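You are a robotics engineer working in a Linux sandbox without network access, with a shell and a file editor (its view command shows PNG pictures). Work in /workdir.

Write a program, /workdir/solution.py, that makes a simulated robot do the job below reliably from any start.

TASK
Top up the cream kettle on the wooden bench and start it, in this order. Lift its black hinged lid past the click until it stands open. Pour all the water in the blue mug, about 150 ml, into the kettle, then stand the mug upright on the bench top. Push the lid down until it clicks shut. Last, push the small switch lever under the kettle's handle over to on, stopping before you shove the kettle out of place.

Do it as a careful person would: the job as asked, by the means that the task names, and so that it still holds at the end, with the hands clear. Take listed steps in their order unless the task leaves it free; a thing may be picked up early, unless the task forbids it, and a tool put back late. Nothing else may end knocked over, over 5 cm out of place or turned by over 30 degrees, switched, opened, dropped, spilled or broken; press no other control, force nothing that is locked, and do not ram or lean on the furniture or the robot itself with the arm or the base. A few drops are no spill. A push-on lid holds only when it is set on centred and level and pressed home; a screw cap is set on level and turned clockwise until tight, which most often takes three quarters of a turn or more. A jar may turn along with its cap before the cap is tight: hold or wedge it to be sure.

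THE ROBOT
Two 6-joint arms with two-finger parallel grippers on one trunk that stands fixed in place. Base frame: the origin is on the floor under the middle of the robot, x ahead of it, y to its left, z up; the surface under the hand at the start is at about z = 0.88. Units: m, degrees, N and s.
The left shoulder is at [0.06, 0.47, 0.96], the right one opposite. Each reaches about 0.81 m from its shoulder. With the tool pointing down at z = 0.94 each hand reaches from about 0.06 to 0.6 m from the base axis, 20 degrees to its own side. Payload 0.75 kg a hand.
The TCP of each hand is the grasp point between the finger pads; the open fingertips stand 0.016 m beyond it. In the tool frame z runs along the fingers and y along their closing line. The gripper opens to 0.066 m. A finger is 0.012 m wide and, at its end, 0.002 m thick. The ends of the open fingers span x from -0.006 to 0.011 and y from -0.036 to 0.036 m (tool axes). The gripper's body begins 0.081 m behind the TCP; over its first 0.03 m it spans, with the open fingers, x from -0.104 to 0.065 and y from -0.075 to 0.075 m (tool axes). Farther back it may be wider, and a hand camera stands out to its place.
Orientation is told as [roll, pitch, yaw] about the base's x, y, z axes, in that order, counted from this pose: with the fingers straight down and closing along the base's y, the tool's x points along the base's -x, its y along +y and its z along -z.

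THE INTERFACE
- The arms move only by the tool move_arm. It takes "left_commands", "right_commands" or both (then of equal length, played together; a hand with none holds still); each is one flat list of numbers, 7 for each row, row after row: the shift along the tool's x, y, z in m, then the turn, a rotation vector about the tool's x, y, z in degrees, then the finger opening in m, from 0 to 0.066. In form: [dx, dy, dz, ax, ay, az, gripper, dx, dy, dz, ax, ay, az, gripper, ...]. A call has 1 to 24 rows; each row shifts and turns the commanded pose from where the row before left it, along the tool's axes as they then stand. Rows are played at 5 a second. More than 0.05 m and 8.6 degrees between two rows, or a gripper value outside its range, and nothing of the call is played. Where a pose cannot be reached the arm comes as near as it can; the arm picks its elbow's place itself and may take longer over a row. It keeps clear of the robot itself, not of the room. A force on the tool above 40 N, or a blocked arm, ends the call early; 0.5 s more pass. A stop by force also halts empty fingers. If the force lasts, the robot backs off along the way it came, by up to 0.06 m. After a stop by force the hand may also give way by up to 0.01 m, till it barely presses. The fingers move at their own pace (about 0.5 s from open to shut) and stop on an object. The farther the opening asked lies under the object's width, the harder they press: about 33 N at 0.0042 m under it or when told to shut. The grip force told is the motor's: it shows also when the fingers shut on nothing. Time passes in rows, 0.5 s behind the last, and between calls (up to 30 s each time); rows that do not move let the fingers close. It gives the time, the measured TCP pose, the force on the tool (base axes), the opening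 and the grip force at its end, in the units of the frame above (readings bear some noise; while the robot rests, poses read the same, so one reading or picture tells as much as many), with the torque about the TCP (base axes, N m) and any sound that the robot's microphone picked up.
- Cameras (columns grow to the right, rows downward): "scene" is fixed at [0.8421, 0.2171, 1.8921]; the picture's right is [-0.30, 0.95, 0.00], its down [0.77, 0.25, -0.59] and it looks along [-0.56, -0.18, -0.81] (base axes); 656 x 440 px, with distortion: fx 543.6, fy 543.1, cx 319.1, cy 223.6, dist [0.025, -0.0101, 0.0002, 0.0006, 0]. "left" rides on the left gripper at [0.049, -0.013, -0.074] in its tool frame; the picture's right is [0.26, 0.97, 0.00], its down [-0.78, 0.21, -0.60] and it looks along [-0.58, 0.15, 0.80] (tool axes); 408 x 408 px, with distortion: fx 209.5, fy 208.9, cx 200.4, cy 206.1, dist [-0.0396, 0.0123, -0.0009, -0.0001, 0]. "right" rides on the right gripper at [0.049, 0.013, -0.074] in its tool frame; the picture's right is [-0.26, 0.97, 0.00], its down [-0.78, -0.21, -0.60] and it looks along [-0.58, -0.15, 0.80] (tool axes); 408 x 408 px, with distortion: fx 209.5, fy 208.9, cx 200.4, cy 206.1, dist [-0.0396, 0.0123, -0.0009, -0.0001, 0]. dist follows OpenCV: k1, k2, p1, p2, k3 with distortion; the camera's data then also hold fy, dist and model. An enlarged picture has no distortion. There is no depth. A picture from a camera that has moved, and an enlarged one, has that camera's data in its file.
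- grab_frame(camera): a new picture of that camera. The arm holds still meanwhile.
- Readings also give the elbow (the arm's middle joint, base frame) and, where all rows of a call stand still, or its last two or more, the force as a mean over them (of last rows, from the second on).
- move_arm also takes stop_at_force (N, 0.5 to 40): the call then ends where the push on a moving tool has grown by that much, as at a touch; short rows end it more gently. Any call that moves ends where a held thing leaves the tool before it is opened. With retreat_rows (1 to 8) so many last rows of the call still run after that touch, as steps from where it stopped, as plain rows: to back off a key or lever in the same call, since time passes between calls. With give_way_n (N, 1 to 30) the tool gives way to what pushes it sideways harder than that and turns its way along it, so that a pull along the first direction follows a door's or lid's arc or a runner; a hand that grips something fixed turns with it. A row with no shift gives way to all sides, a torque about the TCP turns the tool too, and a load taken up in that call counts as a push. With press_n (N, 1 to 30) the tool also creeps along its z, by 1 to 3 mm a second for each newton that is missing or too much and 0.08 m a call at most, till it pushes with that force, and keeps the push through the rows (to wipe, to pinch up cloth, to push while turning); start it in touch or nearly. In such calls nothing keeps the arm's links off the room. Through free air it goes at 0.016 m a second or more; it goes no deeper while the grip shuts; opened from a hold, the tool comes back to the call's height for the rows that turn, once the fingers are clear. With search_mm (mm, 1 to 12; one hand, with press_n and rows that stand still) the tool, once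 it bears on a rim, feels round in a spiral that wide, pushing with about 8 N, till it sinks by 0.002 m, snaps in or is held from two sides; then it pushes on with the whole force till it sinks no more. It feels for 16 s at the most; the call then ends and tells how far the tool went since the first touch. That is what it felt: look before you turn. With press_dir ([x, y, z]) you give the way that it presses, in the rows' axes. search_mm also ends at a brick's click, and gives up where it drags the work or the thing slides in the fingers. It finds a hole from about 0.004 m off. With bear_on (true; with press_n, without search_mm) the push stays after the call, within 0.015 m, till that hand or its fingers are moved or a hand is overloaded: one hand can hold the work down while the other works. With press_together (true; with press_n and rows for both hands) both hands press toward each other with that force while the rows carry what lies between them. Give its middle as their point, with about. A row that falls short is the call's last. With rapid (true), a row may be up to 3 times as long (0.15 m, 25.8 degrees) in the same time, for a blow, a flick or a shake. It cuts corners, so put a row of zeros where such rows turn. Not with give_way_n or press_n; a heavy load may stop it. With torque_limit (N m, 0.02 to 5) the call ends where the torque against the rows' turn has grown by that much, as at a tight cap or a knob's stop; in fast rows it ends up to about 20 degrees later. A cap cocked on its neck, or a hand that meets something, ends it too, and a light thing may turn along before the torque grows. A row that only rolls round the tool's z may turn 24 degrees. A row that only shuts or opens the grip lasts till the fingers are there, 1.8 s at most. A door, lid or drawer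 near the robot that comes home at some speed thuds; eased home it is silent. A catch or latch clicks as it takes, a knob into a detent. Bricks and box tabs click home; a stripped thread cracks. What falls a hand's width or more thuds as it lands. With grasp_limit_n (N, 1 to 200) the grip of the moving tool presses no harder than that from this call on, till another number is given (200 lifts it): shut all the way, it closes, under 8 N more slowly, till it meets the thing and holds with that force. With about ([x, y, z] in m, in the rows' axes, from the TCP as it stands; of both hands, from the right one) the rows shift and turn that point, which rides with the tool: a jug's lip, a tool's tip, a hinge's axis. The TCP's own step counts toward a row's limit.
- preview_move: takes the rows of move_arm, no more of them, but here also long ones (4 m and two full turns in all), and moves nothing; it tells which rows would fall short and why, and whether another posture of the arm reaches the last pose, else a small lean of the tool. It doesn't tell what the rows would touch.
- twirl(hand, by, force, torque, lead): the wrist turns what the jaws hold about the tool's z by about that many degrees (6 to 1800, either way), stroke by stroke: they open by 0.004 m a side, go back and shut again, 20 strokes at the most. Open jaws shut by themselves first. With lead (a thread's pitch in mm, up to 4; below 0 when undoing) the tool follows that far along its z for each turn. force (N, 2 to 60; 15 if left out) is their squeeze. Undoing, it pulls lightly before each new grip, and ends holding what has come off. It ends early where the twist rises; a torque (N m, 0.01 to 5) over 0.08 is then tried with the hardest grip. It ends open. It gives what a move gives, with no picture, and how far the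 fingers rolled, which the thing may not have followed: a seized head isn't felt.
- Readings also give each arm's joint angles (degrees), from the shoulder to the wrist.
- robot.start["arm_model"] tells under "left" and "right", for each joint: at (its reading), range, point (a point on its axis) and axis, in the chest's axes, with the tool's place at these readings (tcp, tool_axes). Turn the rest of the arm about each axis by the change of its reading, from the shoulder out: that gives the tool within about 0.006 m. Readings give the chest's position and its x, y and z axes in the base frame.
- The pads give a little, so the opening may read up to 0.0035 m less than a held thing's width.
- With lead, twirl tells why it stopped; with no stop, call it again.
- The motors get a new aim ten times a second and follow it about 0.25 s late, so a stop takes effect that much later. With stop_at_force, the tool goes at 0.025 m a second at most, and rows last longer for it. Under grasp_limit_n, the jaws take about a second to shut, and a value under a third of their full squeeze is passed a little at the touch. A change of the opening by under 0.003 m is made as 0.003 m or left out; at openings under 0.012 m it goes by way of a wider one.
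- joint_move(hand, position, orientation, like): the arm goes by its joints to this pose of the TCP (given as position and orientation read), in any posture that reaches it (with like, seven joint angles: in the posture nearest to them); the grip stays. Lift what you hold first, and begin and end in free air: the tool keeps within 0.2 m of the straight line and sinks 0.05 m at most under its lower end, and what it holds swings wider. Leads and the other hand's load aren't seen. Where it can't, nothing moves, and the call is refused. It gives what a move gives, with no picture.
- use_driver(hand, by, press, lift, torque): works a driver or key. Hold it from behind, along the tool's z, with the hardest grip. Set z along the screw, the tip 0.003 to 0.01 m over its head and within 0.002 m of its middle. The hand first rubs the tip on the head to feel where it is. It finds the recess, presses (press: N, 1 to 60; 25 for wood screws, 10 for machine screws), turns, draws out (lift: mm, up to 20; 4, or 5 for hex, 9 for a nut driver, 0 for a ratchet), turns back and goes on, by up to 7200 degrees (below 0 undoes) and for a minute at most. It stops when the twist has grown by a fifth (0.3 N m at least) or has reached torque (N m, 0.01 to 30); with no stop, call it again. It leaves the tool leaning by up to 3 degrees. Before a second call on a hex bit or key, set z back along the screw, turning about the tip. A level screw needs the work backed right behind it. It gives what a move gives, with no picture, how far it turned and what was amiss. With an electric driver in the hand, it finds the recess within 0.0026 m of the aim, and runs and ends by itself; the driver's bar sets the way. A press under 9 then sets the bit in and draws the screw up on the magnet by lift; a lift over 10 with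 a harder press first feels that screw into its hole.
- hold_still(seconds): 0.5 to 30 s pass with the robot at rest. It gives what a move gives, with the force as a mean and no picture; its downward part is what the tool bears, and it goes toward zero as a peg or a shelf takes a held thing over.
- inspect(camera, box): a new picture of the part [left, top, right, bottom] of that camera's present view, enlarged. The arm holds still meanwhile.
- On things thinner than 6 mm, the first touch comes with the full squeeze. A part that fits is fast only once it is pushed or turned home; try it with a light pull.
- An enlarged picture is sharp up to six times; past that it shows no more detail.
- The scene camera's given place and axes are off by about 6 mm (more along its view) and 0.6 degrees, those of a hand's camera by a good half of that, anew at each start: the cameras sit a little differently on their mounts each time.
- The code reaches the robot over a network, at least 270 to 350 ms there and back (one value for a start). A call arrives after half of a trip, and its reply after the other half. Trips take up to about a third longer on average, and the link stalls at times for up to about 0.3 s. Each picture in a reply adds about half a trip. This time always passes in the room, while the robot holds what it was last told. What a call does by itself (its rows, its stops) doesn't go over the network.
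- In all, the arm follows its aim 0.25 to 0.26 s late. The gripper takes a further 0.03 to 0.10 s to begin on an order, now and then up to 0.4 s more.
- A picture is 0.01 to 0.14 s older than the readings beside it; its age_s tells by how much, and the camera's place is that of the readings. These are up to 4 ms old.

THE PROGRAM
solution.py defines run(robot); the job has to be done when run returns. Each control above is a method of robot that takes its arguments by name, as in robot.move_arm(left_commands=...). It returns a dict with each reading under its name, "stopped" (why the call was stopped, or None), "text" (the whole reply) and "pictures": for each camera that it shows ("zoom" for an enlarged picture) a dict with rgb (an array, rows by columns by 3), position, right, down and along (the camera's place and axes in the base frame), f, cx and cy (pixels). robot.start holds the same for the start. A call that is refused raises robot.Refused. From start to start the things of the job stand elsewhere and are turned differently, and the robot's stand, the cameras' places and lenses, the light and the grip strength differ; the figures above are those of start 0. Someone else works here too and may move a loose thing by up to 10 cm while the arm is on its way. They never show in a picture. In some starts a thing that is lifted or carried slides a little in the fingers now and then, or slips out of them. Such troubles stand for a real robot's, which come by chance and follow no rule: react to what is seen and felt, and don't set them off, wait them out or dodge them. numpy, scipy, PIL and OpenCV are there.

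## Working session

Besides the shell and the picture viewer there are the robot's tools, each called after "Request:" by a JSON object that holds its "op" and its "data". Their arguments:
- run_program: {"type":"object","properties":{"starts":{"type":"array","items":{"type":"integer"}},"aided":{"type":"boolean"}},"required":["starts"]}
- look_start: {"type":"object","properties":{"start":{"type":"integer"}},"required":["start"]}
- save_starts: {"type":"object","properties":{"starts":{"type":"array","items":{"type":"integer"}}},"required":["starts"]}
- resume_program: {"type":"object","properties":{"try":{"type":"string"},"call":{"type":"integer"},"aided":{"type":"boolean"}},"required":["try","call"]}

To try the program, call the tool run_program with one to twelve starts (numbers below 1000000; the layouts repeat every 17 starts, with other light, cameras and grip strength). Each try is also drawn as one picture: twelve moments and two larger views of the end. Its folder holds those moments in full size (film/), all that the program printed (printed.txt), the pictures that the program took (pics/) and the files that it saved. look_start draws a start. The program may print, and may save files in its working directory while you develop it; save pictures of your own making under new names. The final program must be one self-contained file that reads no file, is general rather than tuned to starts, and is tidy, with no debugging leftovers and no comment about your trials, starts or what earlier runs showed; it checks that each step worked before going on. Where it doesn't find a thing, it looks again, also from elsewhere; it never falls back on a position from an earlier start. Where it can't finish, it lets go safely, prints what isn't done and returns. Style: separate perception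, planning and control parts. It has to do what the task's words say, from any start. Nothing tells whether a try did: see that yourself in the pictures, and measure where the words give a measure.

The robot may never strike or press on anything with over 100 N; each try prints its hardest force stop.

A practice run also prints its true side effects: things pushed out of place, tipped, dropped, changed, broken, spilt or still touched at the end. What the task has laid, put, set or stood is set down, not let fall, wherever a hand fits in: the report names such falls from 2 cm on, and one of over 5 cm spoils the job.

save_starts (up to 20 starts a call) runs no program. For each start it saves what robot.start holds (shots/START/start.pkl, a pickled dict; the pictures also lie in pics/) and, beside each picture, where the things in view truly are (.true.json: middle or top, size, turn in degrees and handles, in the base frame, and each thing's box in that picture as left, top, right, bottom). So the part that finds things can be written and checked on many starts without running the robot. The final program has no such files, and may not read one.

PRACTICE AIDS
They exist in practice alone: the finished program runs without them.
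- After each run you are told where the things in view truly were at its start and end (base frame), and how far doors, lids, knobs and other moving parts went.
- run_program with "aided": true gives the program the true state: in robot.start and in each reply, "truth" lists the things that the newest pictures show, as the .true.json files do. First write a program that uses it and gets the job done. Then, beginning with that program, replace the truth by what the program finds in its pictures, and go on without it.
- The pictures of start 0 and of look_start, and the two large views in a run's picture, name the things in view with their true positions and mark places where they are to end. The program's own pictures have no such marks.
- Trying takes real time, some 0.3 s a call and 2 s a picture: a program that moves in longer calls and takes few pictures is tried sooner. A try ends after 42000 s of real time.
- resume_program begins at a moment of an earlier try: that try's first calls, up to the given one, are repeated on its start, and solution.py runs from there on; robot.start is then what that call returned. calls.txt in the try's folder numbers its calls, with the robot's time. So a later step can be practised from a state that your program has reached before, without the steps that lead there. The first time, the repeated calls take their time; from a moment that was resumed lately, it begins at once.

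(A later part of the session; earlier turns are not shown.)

```bash
cd /workdir; cat dev/p4_shapes.py dev/p5_find.py
```

```text
# ---------------------------------------------------------------------------
# Perception: the shapes of the things. Each has its origin on the bench under
# its axis, z up and x toward its handle.
# ---------------------------------------------------------------------------

KETTLE_WALL = [(0.0778, 0.0316), (0.0745, 0.08), (0.0676, 0.14), (0.0591, 0.2086)]
KETTLE_BASE = [(0.0865, 0.0), (0.0885, 0.0), (0.0885, 0.022), (0.0865, 0.022)]
KETTLE_PROFILE = KETTLE_BASE[1:3] + [(0.0778, 0.0221)] + KETTLE_WALL + [(0.0591, 0.212)]
KETTLE_RIM_HEIGHT = 0.212
KETTLE_SPOUT = [(-0.04, 0.043, 0.212), (-0.08, 0.0, 0.212), (-0.04, -0.043, 0.212)]
KETTLE_HANDLE = [(x, 0.0, z) for x, z in (
    (0.0798, 0.0535), (0.101, 0.0583), (0.1134, 0.063), (0.122, 0.0705), (0.1267, 0.0809),
    (0.1276, 0.0941), (0.1224, 0.1674), (0.1196, 0.1801), (0.1134, 0.189), (0.1039, 0.1941),
    (0.0909, 0.1953), (0.0631, 0.1939))]
LID_PROFILE = [(0.057, 0.2113), (0.059, 0.2133), (0.059, 0.2153), (0.055, 0.2173),
               (0.04, 0.2209), (0.02, 0.223), (0.002, 0.2237)]
LID_FRONT = -0.040
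LID_HINGE = np.array([0.062, 0.0, 0.215])
LID_OPEN = 82.0
KNOB = np.array([-0.013, 0.0, 0.238])
KNOB_PROFILE = [(0.0058, 0.2247), (0.0058, 0.2306), (0.0096, 0.2336), (0.0116, 0.2366),
                (0.0116, 0.2393), (0.0086, 0.2418), (0.001, 0.2423)]
SWITCH_BEARING = -60.0
SWITCH_PIVOT = np.array([0.0726, 0.0, 0.038])
SWITCH_PADDLE = box_corners((0.0978, -0.0111, 0.034), (0.1247, 0.0111, 0.042))
SWITCH_SPOT = np.array([0.116, 0.0, 0.042])
SWITCH_ON = 14.0

MUG_PROFILE = [(0.0357, 0.0013), (0.0368, 0.0041), (0.039, 0.093), (0.038, 0.0945)]
MUG_HEIGHT = 0.095
MUG_RADIUS = 0.039
MUG_RIM_RADIUS = 0.0375
MUG_HANDLE = [(0.039 + 0.0315 * np.cos(a), 0.0, 0.052 + 0.029 * np.sin(a))
              for a in np.radians(np.linspace(-80, 80, 12))]

PRESS_FRAME = [((-0.10, -0.06, 0.0), (0.16, 0.06, 0.015)), ((0.10, -0.02, 0.015), (0.145, 0.02, 0.21)),
               ((-0.02, -0.02, 0.14), (0.10, 0.02, 0.18))]
PRESS_STEEL = [((-0.033, -0.033, 0.015), (0.033, 0.033, 0.03)), ((-0.028, -0.028, 0.10), (0.028, 0.028, 0.125)),
               ((-0.01, -0.01, 0.125), (0.01, 0.01, 0.23)), ((0.021, -0.055, 0.406), (0.049, 0.055, 0.434))]
PRESS_LEVER = [(0.13, 0.0, 0.21), (0.035, 0.0, 0.42)]

FINGER = np.array([(x, y, z) for z, xs, ys in ((0.016, (-0.0004, 0.0091), (0.0, 0.0019)),
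                                               (-0.045, (-0.0219, 0.0216), (0.0058, 0.0279)))
                   for x in xs for y in ys])
FINGER_ROOT = np.array([(x, y, z) for x, z in ((-0.029, -0.066), (0.03, -0.05), (0.032, -0.056), (0.029, -0.066))
                        for y in (0.0075, 0.031)])

SURFACES = {
    "base": turned_surface(KETTLE_BASE, DARK),
    "wall": turned_surface(KETTLE_WALL, CREAM),
    "handle": tube_surface(KETTLE_HANDLE, 0.0112, DARK),
    "lid": turned_surface([(0.002, 0.2112)] + LID_PROFILE, DARK, step=1.0),
    "knob": turned_surface(KNOB_PROFILE, DARK, around=24),
    "paddle": hull_surface(SWITCH_PADDLE, DARK),
    "mug": turned_surface([(0.0337, 0.0013)] + MUG_PROFILE, BLUE, step=0.004),
    "mug handle": tube_surface(MUG_HANDLE, 0.0062, BLUE, step=0.003),
}


def part_outline(name, placing, eye):
    return SURFACES[name].silhouette(carry(np.linalg.inv(placing), eye)).moved(placing)


def lid_placing(angle):
    return swing(LID_HINGE, turn(Y, angle))


def switch_placing(angle):
    return pose(rotation=turn(Z, SWITCH_BEARING)) @ swing(SWITCH_PIVOT, turn(Y, angle))


def lid_outline(angle, eye):
    placing = lid_placing(angle)
    disc = SURFACES["lid"].silhouette(carry(np.linalg.inv(placing), eye))
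    disc = disc.only(disc.points[:, 0] > LID_FRONT).moved(placing)
    return joined(disc, part_outline("knob", placing @ pose(KNOB * X), eye))


def switch_outline(angle, eye):
    return unhidden(part_outline("paddle", switch_placing(angle), eye), eye, KETTLE_PROFILE)


def kettle_outline(eye, lid=0.0, switch=0.0):
    """The kettle's edges; lid or switch is None where its angle isn't known."""
    wall = SURFACES["wall"].silhouette(eye)
    top = seam(*KETTLE_WALL[-1], CREAM, eye)
    parts = [SURFACES["base"].silhouette(eye), SURFACES["handle"].silhouette(eye),
             seam(*KETTLE_WALL[0], DARK, eye), top.only(top.points[:, 0] > -0.025),
             wall.only((wall.points[:, 0] > -0.03) | (wall.points[:, 2] < 0.17))]
    if lid is not None:
        parts.append(lid_outline(lid, eye))
    if switch is not None:
        parts.append(switch_outline(switch, eye))
    return unhidden(joined(*parts), eye, KETTLE_PROFILE)


def kettle_body_outline(eye, shut):
    """The edges that are the same however the kettle is turned."""
    parts = [SURFACES[name].silhouette(eye) for name in ["base", "wall"] + ["lid"] * shut]
    seams = [seam(*KETTLE_WALL[0], DARK, eye), seam(*KETTLE_WALL[-1], CREAM, eye)]
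    return unhidden(joined(*parts, *seams), eye, KETTLE_PROFILE)


def mug_outline(eye):
    body = SURFACES["mug"].silhouette(eye)
    if eye[2] < MUG_HEIGHT + 0.005:
        return body
    return joined(body, ring(MUG_RIM_RADIUS, MUG_HEIGHT, WHITE))


def finger_corners(corners, opening):
    return [(corners + Y * opening / 2) * [1, side, 1] for side in (1, -1)]


def fingers_outline(eye, opening=0.066):
    edges = joined(*(hull_surface(finger, DARK).silhouette(eye) for finger in finger_corners(FINGER, opening)))
    return edges.only(edges.points[:, 2] > -0.03)
# ---------------------------------------------------------------------------
# Perception: finding the things, and telling the state they are in.
# ---------------------------------------------------------------------------

WORK_AREA = np.array([[0.2, -0.6], [0.8, 0.3]])


def likely_places(view, shape, count):
    """Places on the bench where a round standing shape matches the picture best."""
    cell, fine = 0.1, 14
    steps = (np.arange(fine) + 0.5) * cell / fine - cell / 2
    shifts = np.stack([*np.meshgrid(steps, steps, indexing="ij"), np.zeros((fine, fine))], axis=-1)
    xs, ys = (np.arange(low + cell / 2, high, cell) for low, high in WORK_AREA.T)
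    score = np.zeros((len(xs), fine, len(ys), fine))
    for (i, x), (j, y) in itertools.product(enumerate(xs), enumerate(ys)):
        outline = seen_outline(view, shape, standing((x, y), 0))
        if view.shows(outline.points, margin=-40).any():
            outline = outline.only(slice(None, None, max(1, len(outline.points) // 90)))
            pixels = view.pixels(outline.points + shifts[:, :, None])
            score[i, :, j] = view.contrast(pixels, view.trace(outline)[1], outline.colour, gap=2.5).mean(2)
    score = score.reshape(len(xs) * fine, -1)
    peaks = sorted(np.argwhere(score == maximum_filter(score, size=7)), key=lambda peak: -score[tuple(peak)])
    return [WORK_AREA[0] + (peak + 0.5) * cell / fine for peak in peaks[:count]]


def upright(at):
    return standing(at[:2, 3], azimuth(at[:, 0]))


def standing_spread(view):
    """How far a thing on the bench may seem tilted, turned, shifted and raised in a view."""
    return [view.error, view.error, 6.0, 0.015, 0.015, min(0.009 * view.error, 0.015)]


def find_kettle(view, lid):
    """The kettle's pose, or None; the view's camera is set right by it."""
    shape, spread, fits = partial(kettle_outline, lid=lid, switch=None), standing_spread(view), []
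    body_shape = partial(kettle_body_outline, shut=lid == 0)
    for place in likely_places(view, body_shape, 3):
        rough = standing(place, 0)
        body = refine(view, body_shape, rough, rough, rough[:3, 3], spread).pose
        turned = [body @ pose(rotation=turn(Z, yaw)) for yaw in range(0, 360, 6)]
        at = max(turned, key=lambda at: view.agreement(seen_outline(view, shape, at), slack=3.0).sum())
        fits.append(refine(view, shape, at, upright(at), at[:3, 3], spread))
    fit = max(fits, key=lambda fit: fit.count)
    if fit.support < 0.35 or fit.count < 60:
        return None
    kettle = upright(fit.pose)
    view.camera = kettle @ inv(fit.pose) @ view.camera
    return kettle


def hide_kettle(view, kettle):
    view.cover(carry(kettle, np.concatenate([ring(*corner, DARK, 24).points for corner in KETTLE_WALL])), 1)


def lid_stands_open(view, kettle):
    """True where the dark disc of the open lid shows above the rim."""
    outline = seen_outline(view, partial(lid_outline, LID_OPEN), kettle)
    return view.match(outline.only(outline.points[:, 2] > BENCH_Z + KNOB[2] + 0.02), slack=3.0) > 0.25


def lamp_glows(view, kettle):
    """True where the dark paddle of the switch shows its bright lamp."""
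    face = carry(kettle @ switch_placing(SWITCH_ON), box_points((0.104, -0.006, 0.042), (0.119, 0.006, 0.042), 0.001))
    light = view.sample(view.light, view.pixels(face))
    return light.max() > -0.35 and light.max() - np.median(light) > 0.6


def find_mug(view):
    """The upright mug's pose but for its handle, or None."""
    places = [standing(place, 0) for place in likely_places(view, mug_outline, 3)]
    fits = [refine(view, mug_outline, at, at, at[:3, 3], standing_spread(view)) for at in places]
    fit = max(fits, key=lambda fit: fit.count)
    return fit.pose if fit.support > 0.55 and fit.count > 40 else None


def handle_scores(view, mug):
    """For each whole degree of bearing: how well the blue beside the mug's body suits a handle there."""
    body = carry(mug, np.concatenate([ring(*corner, BLUE, 36).points for corner in MUG_PROFILE]))
    bar = np.concatenate([spaced(MUG_HANDLE, 0.003) + side * Y for side in (-0.003, 0.0, 0.003)])
    turns = [mug @ pose(rotation=turn(Z, bearing - azimuth(mug[:, 0]))) for bearing in range(360)]
    pixels = view.pixels(np.array([carry(at, bar) for at in turns]))
    blue = np.clip((view.sample(view.blue, pixels) + 0.04) / 0.08, -1, 1)
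    return gaussian_filter1d((blue * view.sample(view.free * view.outside(body, 1), pixels)).mean(1), 3, mode="wrap")


def find_press(view):
    """The pose of the red badge press, or None."""
    red = np.clip((-view.green - 0.2) / 0.08, 0, 1) * view.free
    frame = np.concatenate([box_points(*box) for box in PRESS_FRAME])[::3]
    low, high = np.array(PRESS_FRAME[0]) + [[-0.012, -0.012, 0.007], [0.012, 0.012, -0.008]]
    border = spaced(box_corners(low, high)[[0, 2, 6, 4, 0]], 0.01)
    places = np.stack(np.meshgrid(*(np.arange(*span, 0.006) for span in WORK_AREA.T), [BENCH_Z]), -1).reshape(-1, 1, 3)
    inside, outside = (view.sample(red, view.pixels(points + places)).mean(1) for points in (frame, border))
    scores = inside - outside
    return standing(places[scores.argmax(), 0], 0) if scores.max() > 0.1 else None


class Bench:
    """Where the things are, as the cameras last showed them."""

    def __init__(self):
        self.kettle = self.mug = self.press = None
        self.lid = 0.0
        self.handle = np.zeros(360)

    def note_mug(self, view, seen):
        """Take the mug's place from a view, and its handle's bearing from all views since it last moved."""
        if self.mug is None or apart(self.mug, seen)[0] > 0.02:
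            self.handle = 0.2 * self.handle
        self.handle = self.handle + handle_scores(view, seen)
        self.mug = standing(seen[:2, 3], self.handle.argmax())
```

```bash
cd /workdir; cat dev/p6_arm.py dev/p6b_plan.py
```

```text
# ---------------------------------------------------------------------------
# Planning: the arm's kinematics.
# ---------------------------------------------------------------------------

class Arm:
    """Waist, shoulder, elbow and a wrist of roll, bend and spin, with the elbow up.

    The joints give the tool's read pose; offset and twist lead from that to its true one.
    """

    def __init__(self, start, side):
        model = start["arm_model"][side]
        points = np.array(model["point"]) + start["chest position"]
        self.shoulder = points[1]
        self.upper = np.linalg.norm(points[3] - points[1])
        self.fore = np.linalg.norm(points[5] - points[3])
        self.hand = np.linalg.norm(np.array(model["tcp"]) + start["chest position"] - points[5])
        self.offset, self.twist = np.zeros(3), np.eye(3)

    def as_true(self, read):
        return pose(read[:3, 3] + self.offset, self.twist @ read[:3, :3])

    def as_read(self, tool):
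        return pose(tool[:3, 3] - self.offset, self.twist.T @ tool[:3, :3])

    def bearing(self, point):
        return azimuth(point - self.shoulder)

    def wrist(self, read):
        return read[:3, 3] - self.hand * read[:3, 2]

    def stretch(self, read):
        """The share of the arm's full length that a pose takes."""
        return np.linalg.norm(self.wrist(read) - self.shoulder) / (self.upper + self.fore)

    def angles(self, read):
        out = self.wrist(read) - self.shoulder
        length = min(np.linalg.norm(out), self.upper + self.fore - 1e-6)
        at_shoulder, at_wrist = (np.degrees(np.arccos((a * a + length ** 2 - b * b) / (2 * a * length)))
                                 for a, b in ((self.upper, self.fore), (self.fore, self.upper)))
        lean = np.degrees(np.arctan2(np.hypot(*out[:2]), out[2]))
        forearm = turn(Z, azimuth(out)) @ turn(Y, lean + at_wrist)
        local = forearm.T @ read[:3, :3]
        return np.array([azimuth(out), lean - at_shoulder, at_shoulder + at_wrist,
                         azimuth(local[:, 2]), np.degrees(np.arccos(np.clip(local[2, 2], -1, 1))),
                         np.degrees(np.arctan2(local[2, 1], -local[2, 0]))])

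    def joints(self, angles):
        """The places of elbow and wrist, and the tool's pose."""
        waist, shoulder, elbow, roll, bend, spin = angles
        upper = turn(Z, waist) @ turn(Y, shoulder)
        forearm = upper @ turn(Y, elbow)
        axes = forearm @ turn(Z, roll) @ turn(Y, bend) @ turn(Z, spin)
        elbow_place = self.shoulder + self.upper * upper[:, 2]
        wrist_place = elbow_place + self.fore * forearm[:, 2]
        return elbow_place, wrist_place, pose(wrist_place + self.hand * axes[:, 2], axes)

    def forearm(self, angles):
        """The forearm's pose at the wrist, from the first three joints."""
        _, wrist, straight = self.joints([*angles, 0.0, 0.0, 0.0])
        return pose(wrist, straight[:3, :3])

    def trail(self, angles, way):
        """How far weight and friction leave the first three joints off their command."""
        out = np.hypot(*(self.forearm(angles)[:2, 3] - self.shoulder[:2])) - 0.35
        return np.array([0.0, 0.84 + 4.4 * out, 0.3]) - way * [0.15, 0.92 + 2.1 * out, 0.38]

    def give(self, read, force):
        """How far the first three joints, and the wrist as a whole, spring under a force at the tool."""
        angles = self.angles(read)
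        elbow, wrist, _ = self.joints(angles)
        about_shoulder, about_elbow, about_wrist = np.cross(read[:3, 3] - [self.shoulder, elbow, wrist], force)
        hinge = heading(angles[0] + 90.0)
        return np.array([about_shoulder[2] / 1.5, about_shoulder @ hinge / 2.4, about_elbow @ hinge / 2.7]), about_wrist / 1.5
# ---------------------------------------------------------------------------
# Planning: room round the hand, and routes through it.
# ---------------------------------------------------------------------------

WIDE = 0.066
HAND_BOXES = [((-0.037, -0.075, -0.111), (0.037, 0.075, -0.078)),
              ((0.037, -0.024, -0.095), (0.065, 0.024, -0.072)),
              ((-0.104, -0.025, -0.135), (-0.037, 0.025, -0.081)),
              ((-0.025, -0.03, -0.23), (0.025, 0.03, -0.111))]
FINGER_BOXES = [((-0.03, -0.031, -0.078), (0.03, 0.031, -0.04)),
                ((-0.018, -0.022, -0.04), (0.02, 0.022, -0.012)),
                ((-0.008, -0.012, -0.012), (0.014, 0.012, 0.016))]
MUG_HANDLE_BOX = ((0.039, -0.007, 0.017), (0.077, 0.007, 0.087))
FOREARM_RADIUS = 0.03
# The forearm's axis stays above this, and so above the machines' housings on the bench.
FOREARM_FLOOR = BENCH_Z + 0.168


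def thinned(*clouds, cell=0.01):
    points = np.concatenate(clouds)
    return points[np.unique(np.round(points / cell), axis=0, return_index=True)[1]]


def surface_points(*surfaces):
    return thinned(*(surface.first[:, :3] for surface in surfaces))


KETTLE_POINTS = thinned(surface_points(SURFACES["base"], SURFACES["wall"], SURFACES["handle"]),
                        ring(0.059, KETTLE_RIM_HEIGHT, DARK).points, spaced(KETTLE_SPOUT, 0.008))
LID_POINTS = thinned(surface_points(turned_surface(LID_PROFILE, DARK)), surface_points(SURFACES["knob"]) + KNOB * X)
MUG_POINTS = surface_points(SURFACES["mug"], SURFACES["mug handle"])
PRESS_POINTS = np.concatenate([box_points(*box) for box in PRESS_FRAME + PRESS_STEEL]
                              + [surface_points(tube_surface(PRESS_LEVER, 0.012, DARK))])


def obstacles(bench, with_mug=True):
    """Points on everything that a hand has to keep clear of."""
    things = [(bench.press, PRESS_POINTS), (bench.mug if with_mug else None, MUG_POINTS), (bench.kettle, KETTLE_POINTS),
              (bench.kettle, carry(lid_placing(bench.lid), LID_POINTS))]
    return np.concatenate([np.zeros((1, 3))] + [carry(at, points) for at, points in things if at is not None])


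def box_gap(points, low, high):
    return np.sqrt((np.maximum(np.maximum(low - points, points - high), 0) ** 2).sum(1).min())


def mug_gap(mug, points):
    local = carry(inv(mug), points)
    beside = np.hypot(local[:, 0], local[:, 1]) - MUG_RADIUS
    beyond = np.abs(local[:, 2] - MUG_HEIGHT / 2) - MUG_HEIGHT / 2
    return min(np.hypot(np.maximum(beside, 0), np.maximum(beyond, 0)).min(), box_gap(local, *MUG_HANDLE_BOX))


def clearance(arm, tool, points, opening=WIDE, held=None):
    """The least distance from forearm, hand and held mug to these points, or from the hand to the bench."""
    fingers = [(low - Y * opening / 2, high + Y * opening / 2) for low, high in FINGER_BOXES]
    local = carry(inv(tool), points)
    gaps = [box_gap(local, *box) for box in HAND_BOXES + fingers]
    elbow, wrist, _ = arm.joints(arm.angles(tool))
    share = np.clip((points - elbow) @ (wrist - elbow) / arm.fore ** 2, 0, 1)
    gaps.append(np.linalg.norm(points - elbow - share[:, None] * (wrist - elbow), axis=1).min() - FOREARM_RADIUS)
    gaps.append(carry(tool, np.concatenate([box_corners(*box) for box in HAND_BOXES]))[:, 2].min() - BENCH_Z)
    return min(gaps if held is None else gaps + [mug_gap(tool @ held, points)])


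def strain(arm, tool):
    """Zero for an easy posture, and above one near the ends of the arm's range or with a low forearm."""
    read = arm.as_read(tool)
    angles = arm.angles(read)
    _, _, elbow_angle, roll, bend, spin = angles
    elbow, wrist, _ = arm.joints(angles)
    return max((arm.stretch(read) - 0.85) / 0.11, (elbow_angle - 125) / 30, (abs(roll) - 110) / 50,
               (bend - 90) / 30, (25 - bend) / 18, (abs(spin) - 125) / 40,
               tightness(0.4 * elbow[2] + 0.6 * wrist[2] - FOREARM_FLOOR, 0.045))


def tightness(gap, ample):
    """Zero with ample room, and above one where less than a third of it is left."""
    return max(0.0, 1.5 * (1 - gap / ample))


def cost(*burdens):
    return sum(burden ** 2 + 20 * max(burden - 1, 0) for burden in burdens)


def plan_route(arm, start, goal, points, opening=WIDE, held=None):
    """Poses that lead to a goal: straight where there is room, else higher up or nearer the shoulder."""
    ample = min(0.045, *(clearance(arm, end, points, opening, held) + 0.004 for end in (start, goal)))
    usual = max(strain(arm, start), strain(arm, goal), 0.5)

    def rating(route):
        path = stepped([start, *route], 0.025, 10.0)
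        length = sum(apart(*pair)[0] for pair in zip([start] + route, route))
        return cost(tightness(min(clearance(arm, tool, points, opening, held) for tool in path), ample),
                    max(max(strain(arm, tool) for tool in path) - usual, 0.0) * 2) + 0.5 * length

    straight = rating([goal])
    if straight < 0.5 * apart(start, goal)[0] + 0.1:
        return [goal]
    routes = []
    for shares, lift, inward in itertools.product(((0.0, 1.0), (0.0,), (0.5,), (1.0,)), (0.0, 0.05, 0.11), (0.0, 0.07)):
        vias = [blend(start, goal, share) for share in shares]
        top = max(start[2, 3], goal[2, 3]) + lift
        routes.append([pose((top - via[2, 3]) * Z - inward * heading(arm.bearing(via[:3, 3]))) @ via for via in vias] + [goal])
    return min(routes + [[goal]], key=rating)


# ---------------------------------------------------------------------------
# Planning: the poses of each step.
# ---------------------------------------------------------------------------

PAD = np.array([0.004, 0.0, 0.008])
TIP_EDGE = np.array([0.009, 0.0, 0.016])
MOUTH = np.array([-0.008, 0.0, KETTLE_RIM_HEIGHT])
# The mug's tilt, how far its lip is short of the kettle's mouth, and the swerve that keeps the hand off the lid.
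POUR_STAGES = [(24, 0.06, 0), (42, 0.025, 0), (52, 0.022, 5), (62, 0.02, 10),
               (74, 0.018, 15), (88, 0.015, 17), (110, 0.012, 17)]


def lookout(arm, mount, target, distance, dip):
    """The pose from which the hand's camera sees a point between the open fingers."""
    eye = mount[:3, 3]
    return placed(eye + distance * unit(TIP_EDGE - eye), target, aim(arm.bearing(target), dip))


def rim_hold(arm, kettle, above=0.0, back=0.0):
    """Shut fingers lying across the rim, in front of the lid."""
    spot = carry(kettle, [-0.049, -0.001, KETTLE_RIM_HEIGHT])
    bearing = arm.bearing(spot) + np.clip(wrap(azimuth(kettle[:, 0]) - 52 - arm.bearing(spot)), -12, 12)
    return placed(TIP_EDGE, spot + above * Z - back * heading(bearing), aim(bearing, 27))


def knob_hold(arm, kettle, angle):
    """Pads on the knob of a lid at this angle; on its way it only pivots between them."""
    level = aim(arm.bearing(carry(kettle, KNOB)), 20)
    lid = kettle @ lid_placing(angle)
    closing = lid[:3, :3] @ kettle[:3, :3].T @ level[:, 1]
    along = unit(level[:, 2] - closing * (closing @ level[:, 2]))
    return placed(PAD, carry(lid, KNOB), np.c_[np.cross(closing, along), closing, along])


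def wall_pinch(mug, bearing, dip):
    """Pads on the mug's wall, on its right side as seen along the bearing."""
    depth = np.interp(dip, [35, 60], [0.016, 0.024])
    chord = depth / np.tan(np.radians(dip - 11.6)) + 0.0095 * np.sin(np.radians(dip))
    edge = (mug[:3, 3] + (MUG_RIM_RADIUS - 0.002) * heading(bearing - 90) + (MUG_HEIGHT - depth) * Z
            + (chord / 2 - 0.0095 * np.sin(np.radians(dip))) * heading(bearing))
    return placed(TIP_EDGE, edge, aim(bearing, dip))


def lip_spot(lip_angle):
    return MUG_RIM_RADIUS * heading(lip_angle) + MUG_HEIGHT * Z


def pour_path(kettle, held, lip_angle, direction):
    """Tool poses that tip a held mug over the kettle, with its lip as low as is safe."""
    top = carry(kettle, KETTLE_POINTS[KETTLE_POINTS[:, 2] > 0.17])
    path = []
    for tilt, short, swerve in POUR_STAGES:
        bearing = direction + swerve
        mug = placed(lip_spot(lip_angle), carry(kettle, MOUTH) + 0.028 * Z - short * heading(bearing),
                     turn(heading(bearing + 90), tilt) @ turn(Z, bearing - lip_angle))
        while mug_gap(mug, top) < 0.018 or box_gap(carry(held @ inv(mug), top), *HAND_BOXES[0]) < 0.022:
            mug = pose(0.003 * Z) @ mug
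        path.append(mug @ inv(held))
    return path


class Pouring(NamedTuple):
    cost: float
    lip_angle: float
    direction: float


def plan_pouring(arm, kettle, points, held):
    """The side of the rim to pour over, and the bearing to pour along."""
    opposite = azimuth(-inv(held)[:3, 3])
    plans = []
    for aside, swerve in itertools.product((-20, 0, 20), (-10, 0, 10, 20)):
        lip_angle, direction = opposite + aside, arm.bearing(kettle[:3, 3]) + 90 + swerve + aside / 2
        path = pour_path(kettle, held, lip_angle, direction)
        drop = carry(inv(kettle) @ path[2] @ held, lip_spot(lip_angle))[2] - KETTLE_RIM_HEIGHT
        burden = cost(max(strain(arm, tool) for tool in path), abs(aside) / 45, max(drop - 0.04, 0) / 0.05,
                      tightness(min(clearance(arm, tool, points, 0.01) for tool in path), 0.035))
        plans.append(Pouring(burden, lip_angle, direction))
    return min(plans)


class Pinch(NamedTuple):
    cost: float
    bearing: float
    dip: float


def rate_pinch(arm, mug, points, swerve, dip):
    bearing = arm.bearing(mug[:3, 3]) + swerve
    handle = wrap(azimuth(mug[:, 0]) - bearing + 90)
    tools = [pose(height * Z) @ wall_pinch(mug, bearing, dip) for height in (0.0, 0.06)]
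    room = min(clearance(arm, tool, points, 0.035) for tool in tools)
    return Pinch(cost(max(strain(arm, tool) for tool in tools), tightness(room, 0.045), abs(swerve) / 120, (54 - dip) / 40,
                      max(0.0, 62 - abs(handle + 12)) / 17, max(0.0, abs(handle) - 110) / 70), bearing, dip)


def plan_pinch(arm, mug, kettle, points):
    """The grip on the mug that is clear of its handle and of all else, and pours best."""
    def with_pouring(pinch):
        return pinch.cost + plan_pouring(arm, kettle, points, inv(wall_pinch(mug, pinch.bearing, pinch.dip)) @ mug).cost

    shortlist = [pinch for dip in (38, 46, 54)
                 for pinch in sorted(rate_pinch(arm, mug, points, swerve, dip) for swerve in range(-80, 61, 10))[:3]]
    return min(shortlist, key=with_pouring)


def switch_touch(kettle, rotation, above):
    """The lower fingertip of the open hand on the switch's paddle."""
    tips = np.concatenate(finger_corners(FINGER[FINGER[:, 2] > 0], WIDE))
    return placed(tips[(tips @ rotation[2]).argmin()], carry(kettle @ switch_placing(0), SWITCH_SPOT + above * Z), rotation)


def plan_switch(arm, kettle, points):
    """Tool axes with which the hand, on its side, comes down past the kettle's handle onto the switch."""
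    def rating(rotation):
        tools = [switch_touch(kettle, rotation, above) for above in (-0.011, 0.02)]
        return cost(max(strain(arm, tool) for tool in tools),
                    tightness(min(clearance(arm, tool, points) for tool in tools), 0.024))

    bearing = arm.bearing(carry(kettle @ switch_placing(0), SWITCH_SPOT))
    return min((aim(bearing + swerve, dip, roll) for swerve, dip, roll
                in itertools.product(range(-48, -11, 3), range(27, 40, 3), (-95, -105, -115))), key=rating)


def swung_clear(arm, tool, sideways, upward):
    """A pose with the whole arm turned about its shoulder, to the left and up."""
    lift = turn(heading(arm.bearing(tool[:3, 3]) - 90), upward)
    return swing(arm.shoulder, turn(Z, sideways) @ lift) @ tool
```

```bash
cd /workdir; cat dev/p7_hand.py dev/p8_job.py
```

```text
# ---------------------------------------------------------------------------
# Control: the link to the robot, and one arm with its gripper and camera.
# ---------------------------------------------------------------------------

SIDES = ("left", "right")


class Trouble(Exception):
    """A step has not worked."""


class Link:
    """The robot's latest readings, the poses it was last told, and the clicks it has heard."""

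    def __init__(self, robot):
        self.robot, self.reading, self.clicks = robot, robot.start, 0
        self.commands = {side: self.read(side) for side in SIDES}

    def read(self, side):
        angles = Rotation.from_euler("xyz", self.reading[side + "_orientation"], degrees=True)
        return pose(self.reading[side + "_position"], angles.as_matrix() @ TOOL_DOWN)

    def call(self, name, **arguments):
        try:
            reply = getattr(self.robot, name)(**arguments)
        except self.robot.Refused as refusal:
            raise Trouble(f"the robot refused a call: {refusal}") from refusal
        self.clicks += any(line.startswith("heard") and "click" in line for line in reply["text"].splitlines())
        return reply

    def picture(self, camera):
        return self.call("grab_frame", camera=camera)["pictures"][camera]

    def wait(self, seconds):
        self.reading = self.call("hold_still", seconds=seconds)

    def play(self, side, commands, opening):
        """Send commanded poses as rows. A stop leaves both hands told to stay where they are."""
        path = stepped([self.commands[side], *commands], 0.045, 8.0)
        for first in range(0, len(path), 24):
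            rows = []
            for command in path[first:first + 24]:
                step = inv(self.commands[side]) @ command
                rows += [*step[:3, 3], *turn_vector(step[:3, :3]), opening]
                self.commands[side] = command
            self.reading = self.call("move_arm", **{side + "_commands": [float(value) for value in rows]})
            if self.reading["stopped"]:
                self.commands = {side: self.read(side) for side in SIDES}
                raise Trouble(self.reading["stopped"])


class Hand:
    """Takes and gives true poses, which differ from the read ones by what its camera last showed."""

    def __init__(self, link, side):
        start = link.robot.start
        self.link, self.side, self.arm = link, side, Arm(start, side)
        self.opening, self.weight, self.held = WIDE, 0.0, None
        self.way, self.trim, self.wrist_trim = np.zeros(3), np.zeros(3), np.eye(3)
        view = View(start["pictures"][side])
        fingers = fit_shape(view, fingers_outline, self.read, view.eye, [0.3] * 3 + [0.003] * 3, 15)
        self.mount = inv(fingers.pose if fingers.support > 0.6 else self.read) @ view.camera

    @property
    def read(self):
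        return self.link.read(self.side)

    @property
    def tool(self):
        return self.arm.as_true(self.read)

    @property
    def width(self):
        return self.link.reading[self.side + "_grip_width"]

    def led(self, path, force):
        """Commands that lead the soft joints by as much as they will trail along a path of read poses."""
        commands, before = [], self.arm.angles(self.read)[:3]
        for read in path:
            angles = self.arm.angles(read)[:3]
            moving = np.abs(angles - before) > 0.04
            self.way, before = np.where(moving, np.sign(angles - before), self.way), np.where(moving, angles, before)
            joint_give, wrist_give = self.arm.give(read, force)
            forearm = self.arm.forearm(angles)
            ahead = self.arm.forearm(angles - self.arm.trail(angles, self.way) + self.trim + joint_give)
            wrist = self.wrist_trim @ turn_by(wrist_give @ forearm[:3, :3])
            commands.append(ahead @ pose(rotation=wrist) @ inv(forearm) @ read)
        return commands

    def move(self, *tools, step=0.025, angle=6.0, push=(0.0, 0.0, 0.0)):
        """Go through these poses, so far and by such an angle in a row, pushing with a force in N."""
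        path = stepped([self.read, *map(self.arm.as_read, tools)], step, angle)
        self.link.play(self.side, self.led(path, np.array(push) + self.weight * Z), self.opening)

    def learn(self, tool, gain=0.7):
        """Trim the lead by how far the arm, in free air, has come to rest off a pose."""
        reads = self.arm.as_read(tool), self.read
        angles = [self.arm.angles(read)[:3] for read in reads]
        wrists = [(inv(self.arm.forearm(joints)) @ read)[:3, :3] for joints, read in zip(angles, reads)]
        self.trim = np.clip(self.trim + gain * (angles[0] - angles[1]), -3.0, 3.0)
        wrist_trim = turn_vector(self.wrist_trim) + gain * turn_vector(wrists[0] @ wrists[1].T)
        self.wrist_trim = turn_by(np.clip(wrist_trim, -4.0, 4.0))

    def settle(self, *tools, tolerance=0.002, **pace):
        """Move through free air until the hand rests at the last of these poses."""
        for _ in range(5):
            self.move(*tools, **pace)
            tools = tools[-1:]
            self.learn(tools[0])
            if apart(self.tool, tools[0])[0] < tolerance:
                return
        if apart(self.tool, tools[0])[0] > tolerance + 0.008:
            raise Trouble(f"the {self.side} hand doesn't get to its place")

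    def grip(self, opening):
        self.opening = opening
        self.link.play(self.side, [self.link.commands[self.side]] * 2, opening)

    def look(self):
        """A picture with the camera at its true pose, and the fingers left out."""
        view = View(self.link.picture(self.side), error=3.0)
        view.camera = self.tool @ self.mount
        for finger in finger_corners(np.r_[FINGER, FINGER_ROOT], self.width):
            view.cover(carry(self.tool, finger), 3)
        return view

    def fit(self, view, shape, expected):
        """Where a view shows a thing, allowing for the error in the hand's pose."""
        return fit_shape(view, shape, expected, self.tool[:3, 3], [4.0] * 3 + [0.015] * 3, 45)

    def correct(self, view, seen, known):
        """Take a thing that a view shows at one pose to be truly at another."""
        tool = known @ inv(seen) @ self.tool
        self.arm.offset, self.arm.twist = tool[:3, 3] - self.read[:3, 3], tool[:3, :3] @ self.read[:3, :3].T
        view.camera = tool @ self.mount
# ---------------------------------------------------------------------------
# Control: keeping watch over the bench.
# ---------------------------------------------------------------------------

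SEARCH_SPOTS = [("right", (0.43, -0.27)), ("left", (0.45, -0.03)), ("right", (0.47, -0.1)),
                ("right", (0.38, -0.45)), ("left", (0.42, 0.12))]


class Watch:
    """Moves the hands through free air, and takes the pictures that keep the bench's state up to date."""

    def __init__(self, link):
        self.link, self.bench = link, Bench()
        self.hands = {side: Hand(link, side) for side in SIDES}
        self.scene_camera = None

    def travel(self, hand, goal, tolerance=0.004):
        points = obstacles(self.bench, with_mug=hand.held is None)
        route = plan_route(hand.arm, hand.tool, goal, points, hand.opening, hand.held)
        pace = {} if hand.held is None else {"step": 0.012, "angle": 3.0}
        hand.settle(*route, tolerance=tolerance, **pace)

    def look_at(self, hand, target, distance, dip):
        hand.opening = WIDE
        self.travel(hand, lookout(hand.arm, hand.mount, target, distance, dip), tolerance=0.02)
        return hand.look()

    def scene(self):
        view = View(self.link.picture("scene"))
        if self.scene_camera is not None:
            view.camera, view.error = self.scene_camera, 0.05
        return view

    def views(self):
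        """Pictures of the bench from one viewpoint after another."""
        yield self.scene()
        for side, spot in SEARCH_SPOTS:
            yield self.look_at(self.hands[side], np.array([*spot, BENCH_Z + 0.08]), 0.4, 66)

    def first_look(self):
        view = View(self.link.robot.start["pictures"]["scene"])
        self.bench.kettle = find_kettle(view, self.bench.lid)
        if self.bench.kettle is not None:
            self.scene_camera = view.camera
            hide_kettle(view, self.bench.kettle)
        self.bench.press = find_press(view)
        mug = find_mug(view)
        if mug is not None:
            self.bench.note_mug(view, mug)

    def locate_kettle(self):
        for view in self.views():
            kettle = find_kettle(view, self.bench.lid)
            if kettle is not None:
                self.bench.kettle = kettle
                return
        raise Trouble("the kettle isn't to be seen")

    def locate_mug(self):
        for view in self.views():
            hide_kettle(view, self.bench.kettle)
            mug = find_mug(view)
            if mug is not None:
                self.bench.note_mug(view, mug)
                return
        raise Trouble("no upright mug is to be seen")

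    def sight_kettle(self, hand, view, switch=0.0, leeway=0.025):
        """Correct a hand's pose by the kettle."""
        kettle = self.bench.kettle
        fit = hand.fit(view, partial(kettle_outline, lid=self.bench.lid, switch=switch), kettle)
        shift = apart(kettle @ inv(fit.pose) @ hand.tool, hand.tool)
        if fit.support < 0.4 or fit.count < 30 or shift[0] > leeway or shift[1] > 10:
            raise Trouble(f"the {hand.side} camera doesn't show the kettle where it was")
        hand.correct(view, fit.pose, kettle)

    def stand_by(self, hand):
        """Take a hand to where it is clear of the work and sees the whole kettle."""
        return self.look_at(hand, carry(self.bench.kettle, 0.18 * Z), 0.36, 55)

    def sight_mug(self, hand, view):
        """Correct a hand's tilt and height by the mug, and the mug's place by the hand."""
        fit = hand.fit(view, mug_outline, self.bench.mug)
        if fit.support < 0.55 or fit.count < 35 or tilt_of(fit.pose) > 10:
            raise Trouble("the hand's camera doesn't show the mug standing where it was")
        level = swing(hand.tool[:3, 3], turn_by(np.degrees(np.cross(fit.pose[:3, 2], Z))))
        mug = upright(level @ fit.pose)
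        hand.correct(view, fit.pose, mug)
        self.bench.note_mug(view, mug)

    def look_over_mug(self, hand):
        self.sight_mug(hand, self.look_at(hand, carry(self.bench.mug, 0.06 * Z), 0.28, 78))

    def sight_held(self, hand):
        """See how the mug now lies in the fingers."""
        tool = hand.tool
        fit = fit_shape(hand.look(), mug_outline, tool @ hand.held, tool[:3, 3], [5.0] * 3 + [0.004] * 3, 24)
        if fit.support < 0.5 or hand.width < 0.002:
            raise Trouble("the mug isn't in the fingers")
        hand.held = inv(tool) @ fit.pose


# ---------------------------------------------------------------------------
# Control: the steps of the job.
# ---------------------------------------------------------------------------

MUG_WEIGHT, WATER_WEIGHT = 2.5, 1.5


class Job:
    def __init__(self, robot):
        self.link = Link(robot)
        self.watch = Watch(self.link)
        self.bench = self.watch.bench
        self.left, self.right = (self.watch.hands[side] for side in SIDES)

    def get_ready(self, *hands):
        self.watch.locate_kettle()
        for hand in hands:
            self.watch.sight_kettle(hand, self.watch.stand_by(hand), switch=None, leeway=0.045)

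    def open_lid(self):
        self.get_ready(self.right, self.left)
        try:
            self.hold_kettle()
            try:
                self.take_knob()
                self.unlatch_lid()
                self.swing_lid(range(20, 81, 10))
            finally:
                self.leave_knob()
        finally:
            self.right.move(pose(0.04 * Z) @ self.right.tool, step=0.01)
        self.bench.lid = LID_OPEN
        view = self.watch.stand_by(self.left)
        self.watch.sight_kettle(self.left, view, leeway=0.045)
        if not lid_stands_open(view, self.bench.kettle):
            self.bench.lid = 0.0
            raise Trouble("the lid doesn't stand open")

    def hold_kettle(self):
        hand, kettle = self.right, self.bench.kettle
        for above, back in ((0.06, 0.08), (0.02, 0.025)):
            self.watch.travel(hand, rim_hold(hand.arm, kettle, above, back))
            self.watch.sight_kettle(hand, hand.look())
        hand.opening = 0.0
        hand.settle(rim_hold(hand.arm, kettle, 0.006))
        hand.move(rim_hold(hand.arm, kettle, -0.006), step=0.004)
        self.press_rim(8.0)

    def press_rim(self, force):
        hold = rim_hold(self.right.arm, self.bench.kettle, -0.006)
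        self.right.move(hold, push=-force * Z)
        if apart(self.right.tool, hold)[0] > 0.009 + 0.0004 * force:
            raise Trouble("the fingers don't rest on the kettle's rim")

    def take_knob(self):
        hand = self.left
        grasp = knob_hold(hand.arm, self.bench.kettle, min(self.bench.lid, 80.0))
        for above, back in ((0.045, 0.09), (0.008, 0.025)):
            self.watch.travel(hand, pose(above * Z) @ grasp @ pose(-back * Z))
            self.watch.sight_kettle(hand, hand.look())
        hand.opening = 0.04
        hand.settle(grasp)
        hand.grip(0.0)
        self.check_knob()

    def check_knob(self):
        if not 0.015 < self.left.width < 0.028:
            raise Trouble("the lid's knob isn't in the fingers")

    def unlatch_lid(self):
        """Pull on the knob, harder by steps, until the catch lets go."""
        start, rim = self.left.tool, self.right.tool
        up = self.bench.kettle[:3, :3] @ unit([0.25, 0.0, 1.0])
        for pull in np.arange(1.0, 26.0, 1.5):
            if pull > 7.0:
                self.press_rim(pull + 2.0)
            self.left.move(pose(0.003 * up) @ start, push=pull * up)
            self.check_knob()
            if self.right.tool[2, 3] > rim[2, 3] + 0.008:
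                raise Trouble("the kettle rises with its lid")
            if apart(self.left.tool, start)[0] > 0.006 + 0.0006 * pull:
                return
        raise Trouble("the lid's catch doesn't let go")

    def swing_lid(self, angles):
        self.left.move(*(knob_hold(self.left.arm, self.bench.kettle, angle) for angle in angles), step=0.008, angle=3.0)
        self.check_knob()

    def leave_knob(self):
        hand = self.left
        hand.move(hand.tool)
        hand.grip(0.045)
        hand.move(pose(0.01 * Z) @ hand.tool @ pose(-0.06 * Z), step=0.015)

    def top_up(self):
        self.get_ready(self.right)
        self.watch.locate_mug()
        try:
            self.take_mug()
            self.pour()
        except Trouble:
            self.release_mug()
            raise

    def take_mug(self):
        hand, bench = self.right, self.bench
        self.watch.look_over_mug(hand)
        points, planned = obstacles(bench, with_mug=False), bench.mug
        pinch = plan_pinch(hand.arm, planned, bench.kettle, points)
        for above, back in ((0.11, 0.05), (0.045, 0.0)):
            self.watch.travel(hand, pose(above * Z - back * heading(pinch.bearing)) @ wall_pinch(bench.mug, *pinch[1:]))
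            self.watch.sight_mug(hand, hand.look())
            shift, turned = apart(bench.mug, planned)
            if shift > 0.02 or turned > 20:
                raise Trouble("the mug stands otherwise than it was first seen")
        grasp = wall_pinch(bench.mug, *pinch[1:])
        hand.opening = 0.03
        hand.settle(pose(0.03 * Z) @ grasp)
        hand.settle(grasp, step=0.01)
        hand.grip(0.0)
        if not 0.002 < hand.width < 0.009:
            raise Trouble("the mug's wall isn't between the fingers")
        hand.held, hand.weight = inv(hand.tool) @ bench.mug, MUG_WEIGHT + WATER_WEIGHT
        hand.settle(pose(0.05 * Z) @ grasp, tolerance=0.004, step=0.008)
        self.watch.sight_held(hand)

    def pour(self):
        hand, bench = self.right, self.bench
        plan = plan_pouring(hand.arm, bench.kettle, obstacles(bench, with_mug=False), hand.held)
        passed = pour_path(bench.kettle, hand.held, *plan[1:])[:1]
        self.watch.travel(hand, passed[0])
        try:
            for stage in range(1, len(POUR_STAGES)):
                self.watch.sight_held(hand)
                passed.append(pour_path(bench.kettle, hand.held, *plan[1:])[stage])
                hand.weight = MUG_WEIGHT + WATER_WEIGHT * np.interp(POUR_STAGES[stage][0], [58, 85], [1, 0])
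                hand.move(passed[-1], step=0.006, angle=2.0)
            self.link.wait(2.5)
            self.watch.sight_held(hand)
            if tilt_of(hand.tool @ hand.held) < 99:
                raise Trouble("the mug hasn't tipped far enough to be empty")
        finally:
            hand.move(*passed[-2::-1], passed[0], step=0.012, angle=5.0)

    def release_mug(self):
        """Set the mug down where it stood, if it is in the hand, and let go."""
        hand, bench = self.right, self.bench
        if hand.held is not None and hand.width > 0.002:
            for height in (0.06, 0.02):
                self.watch.sight_held(hand)
                self.watch.travel(hand, pose(height * Z) @ bench.mug @ inv(hand.held), tolerance=0.003)
            rest = pose(-0.004 * Z) @ bench.mug @ inv(hand.held)
            hand.move(rest, step=0.004)
            hand.weight = 0.0
            hand.move(rest)
        hand.held, hand.weight = None, 0.0
        hand.grip(0.03)
        hand.move(pose(0.05 * Z) @ hand.tool, step=0.01)

    def stand_mug(self):
        if self.right.held is not None:
            self.release_mug()
        else:
            self.watch.locate_mug()
        self.watch.look_over_mug(self.right)

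    def shut_lid(self):
        self.watch.stand_by(self.right)
        self.get_ready(self.left)
        hand = self.left
        try:
            self.take_knob()
            clicks = self.link.clicks
            self.swing_lid([*range(70, 0, -10), 4])
            self.bench.lid = 0.0
            for push in (0, 2, 4, 6, 9, 12, 15, 19, 23):
                hand.move(knob_hold(hand.arm, self.bench.kettle, -1), push=-push * Z)
                if self.link.clicks > clicks:
                    return
            raise Trouble("the lid doesn't click shut")
        finally:
            self.leave_knob()

    def switch_on(self):
        self.get_ready(self.left)
        hand, kettle = self.left, self.bench.kettle
        passed = []
        try:
            for sideways, upward in ((6.0, 11.0), (3.0, 4.0), (1.0, 1.2)):
                if len(passed) < 2:
                    rotation = plan_switch(hand.arm, kettle, obstacles(self.bench))
                station = swung_clear(hand.arm, switch_touch(kettle, rotation, 0.012), sideways, upward)
                if passed:
                    hand.settle(station, tolerance=0.004, step=0.012)
                else:
                    self.watch.travel(hand, station)
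                passed.append(station)
                self.watch.sight_kettle(hand, hand.look())
            clicks = self.link.clicks
            hand.settle(switch_touch(kettle, rotation, 0.01), step=0.006)
            hand.move(switch_touch(kettle, rotation, 0.0), step=0.003)
            for push in np.arange(0.0, 13.0, 1.5):
                hand.move(switch_touch(kettle, rotation, -0.004), push=-push * Z)
                if self.link.clicks > clicks or hand.tool[2, 3] < switch_touch(kettle, rotation, -0.014)[2, 3]:
                    break
            hand.move(switch_touch(kettle, rotation, 0.012), passed.pop(), passed[-1], step=0.008)
            view = hand.look()
            self.watch.sight_kettle(hand, view, switch=SWITCH_ON)
            if not lamp_glows(view, kettle):
                raise Trouble("the switch's lamp is dark")
        finally:
            hand.move(*passed[::-1], step=0.012)
        self.watch.stand_by(hand)


def attempt(step, tries=4):
    """Whether a step has worked within so many tries."""
    for _ in range(tries):
        try:
            step()
            return True
        except Trouble as trouble:
            print(f"{step.__name__}: {trouble}")
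    return False


def run(robot):
    job = Job(robot)
    job.watch.first_look()
    steps = [("open the lid", job.open_lid), ("pour the water", job.top_up), ("stand the mug", job.stand_mug),
             ("shut the lid", job.shut_lid), ("switch the kettle on", job.switch_on)]
    while steps and attempt(steps[0][1]):
        steps.pop(0)
    print("Not done: " + ", ".join(name for name, _ in steps) if steps else "Done.")
```

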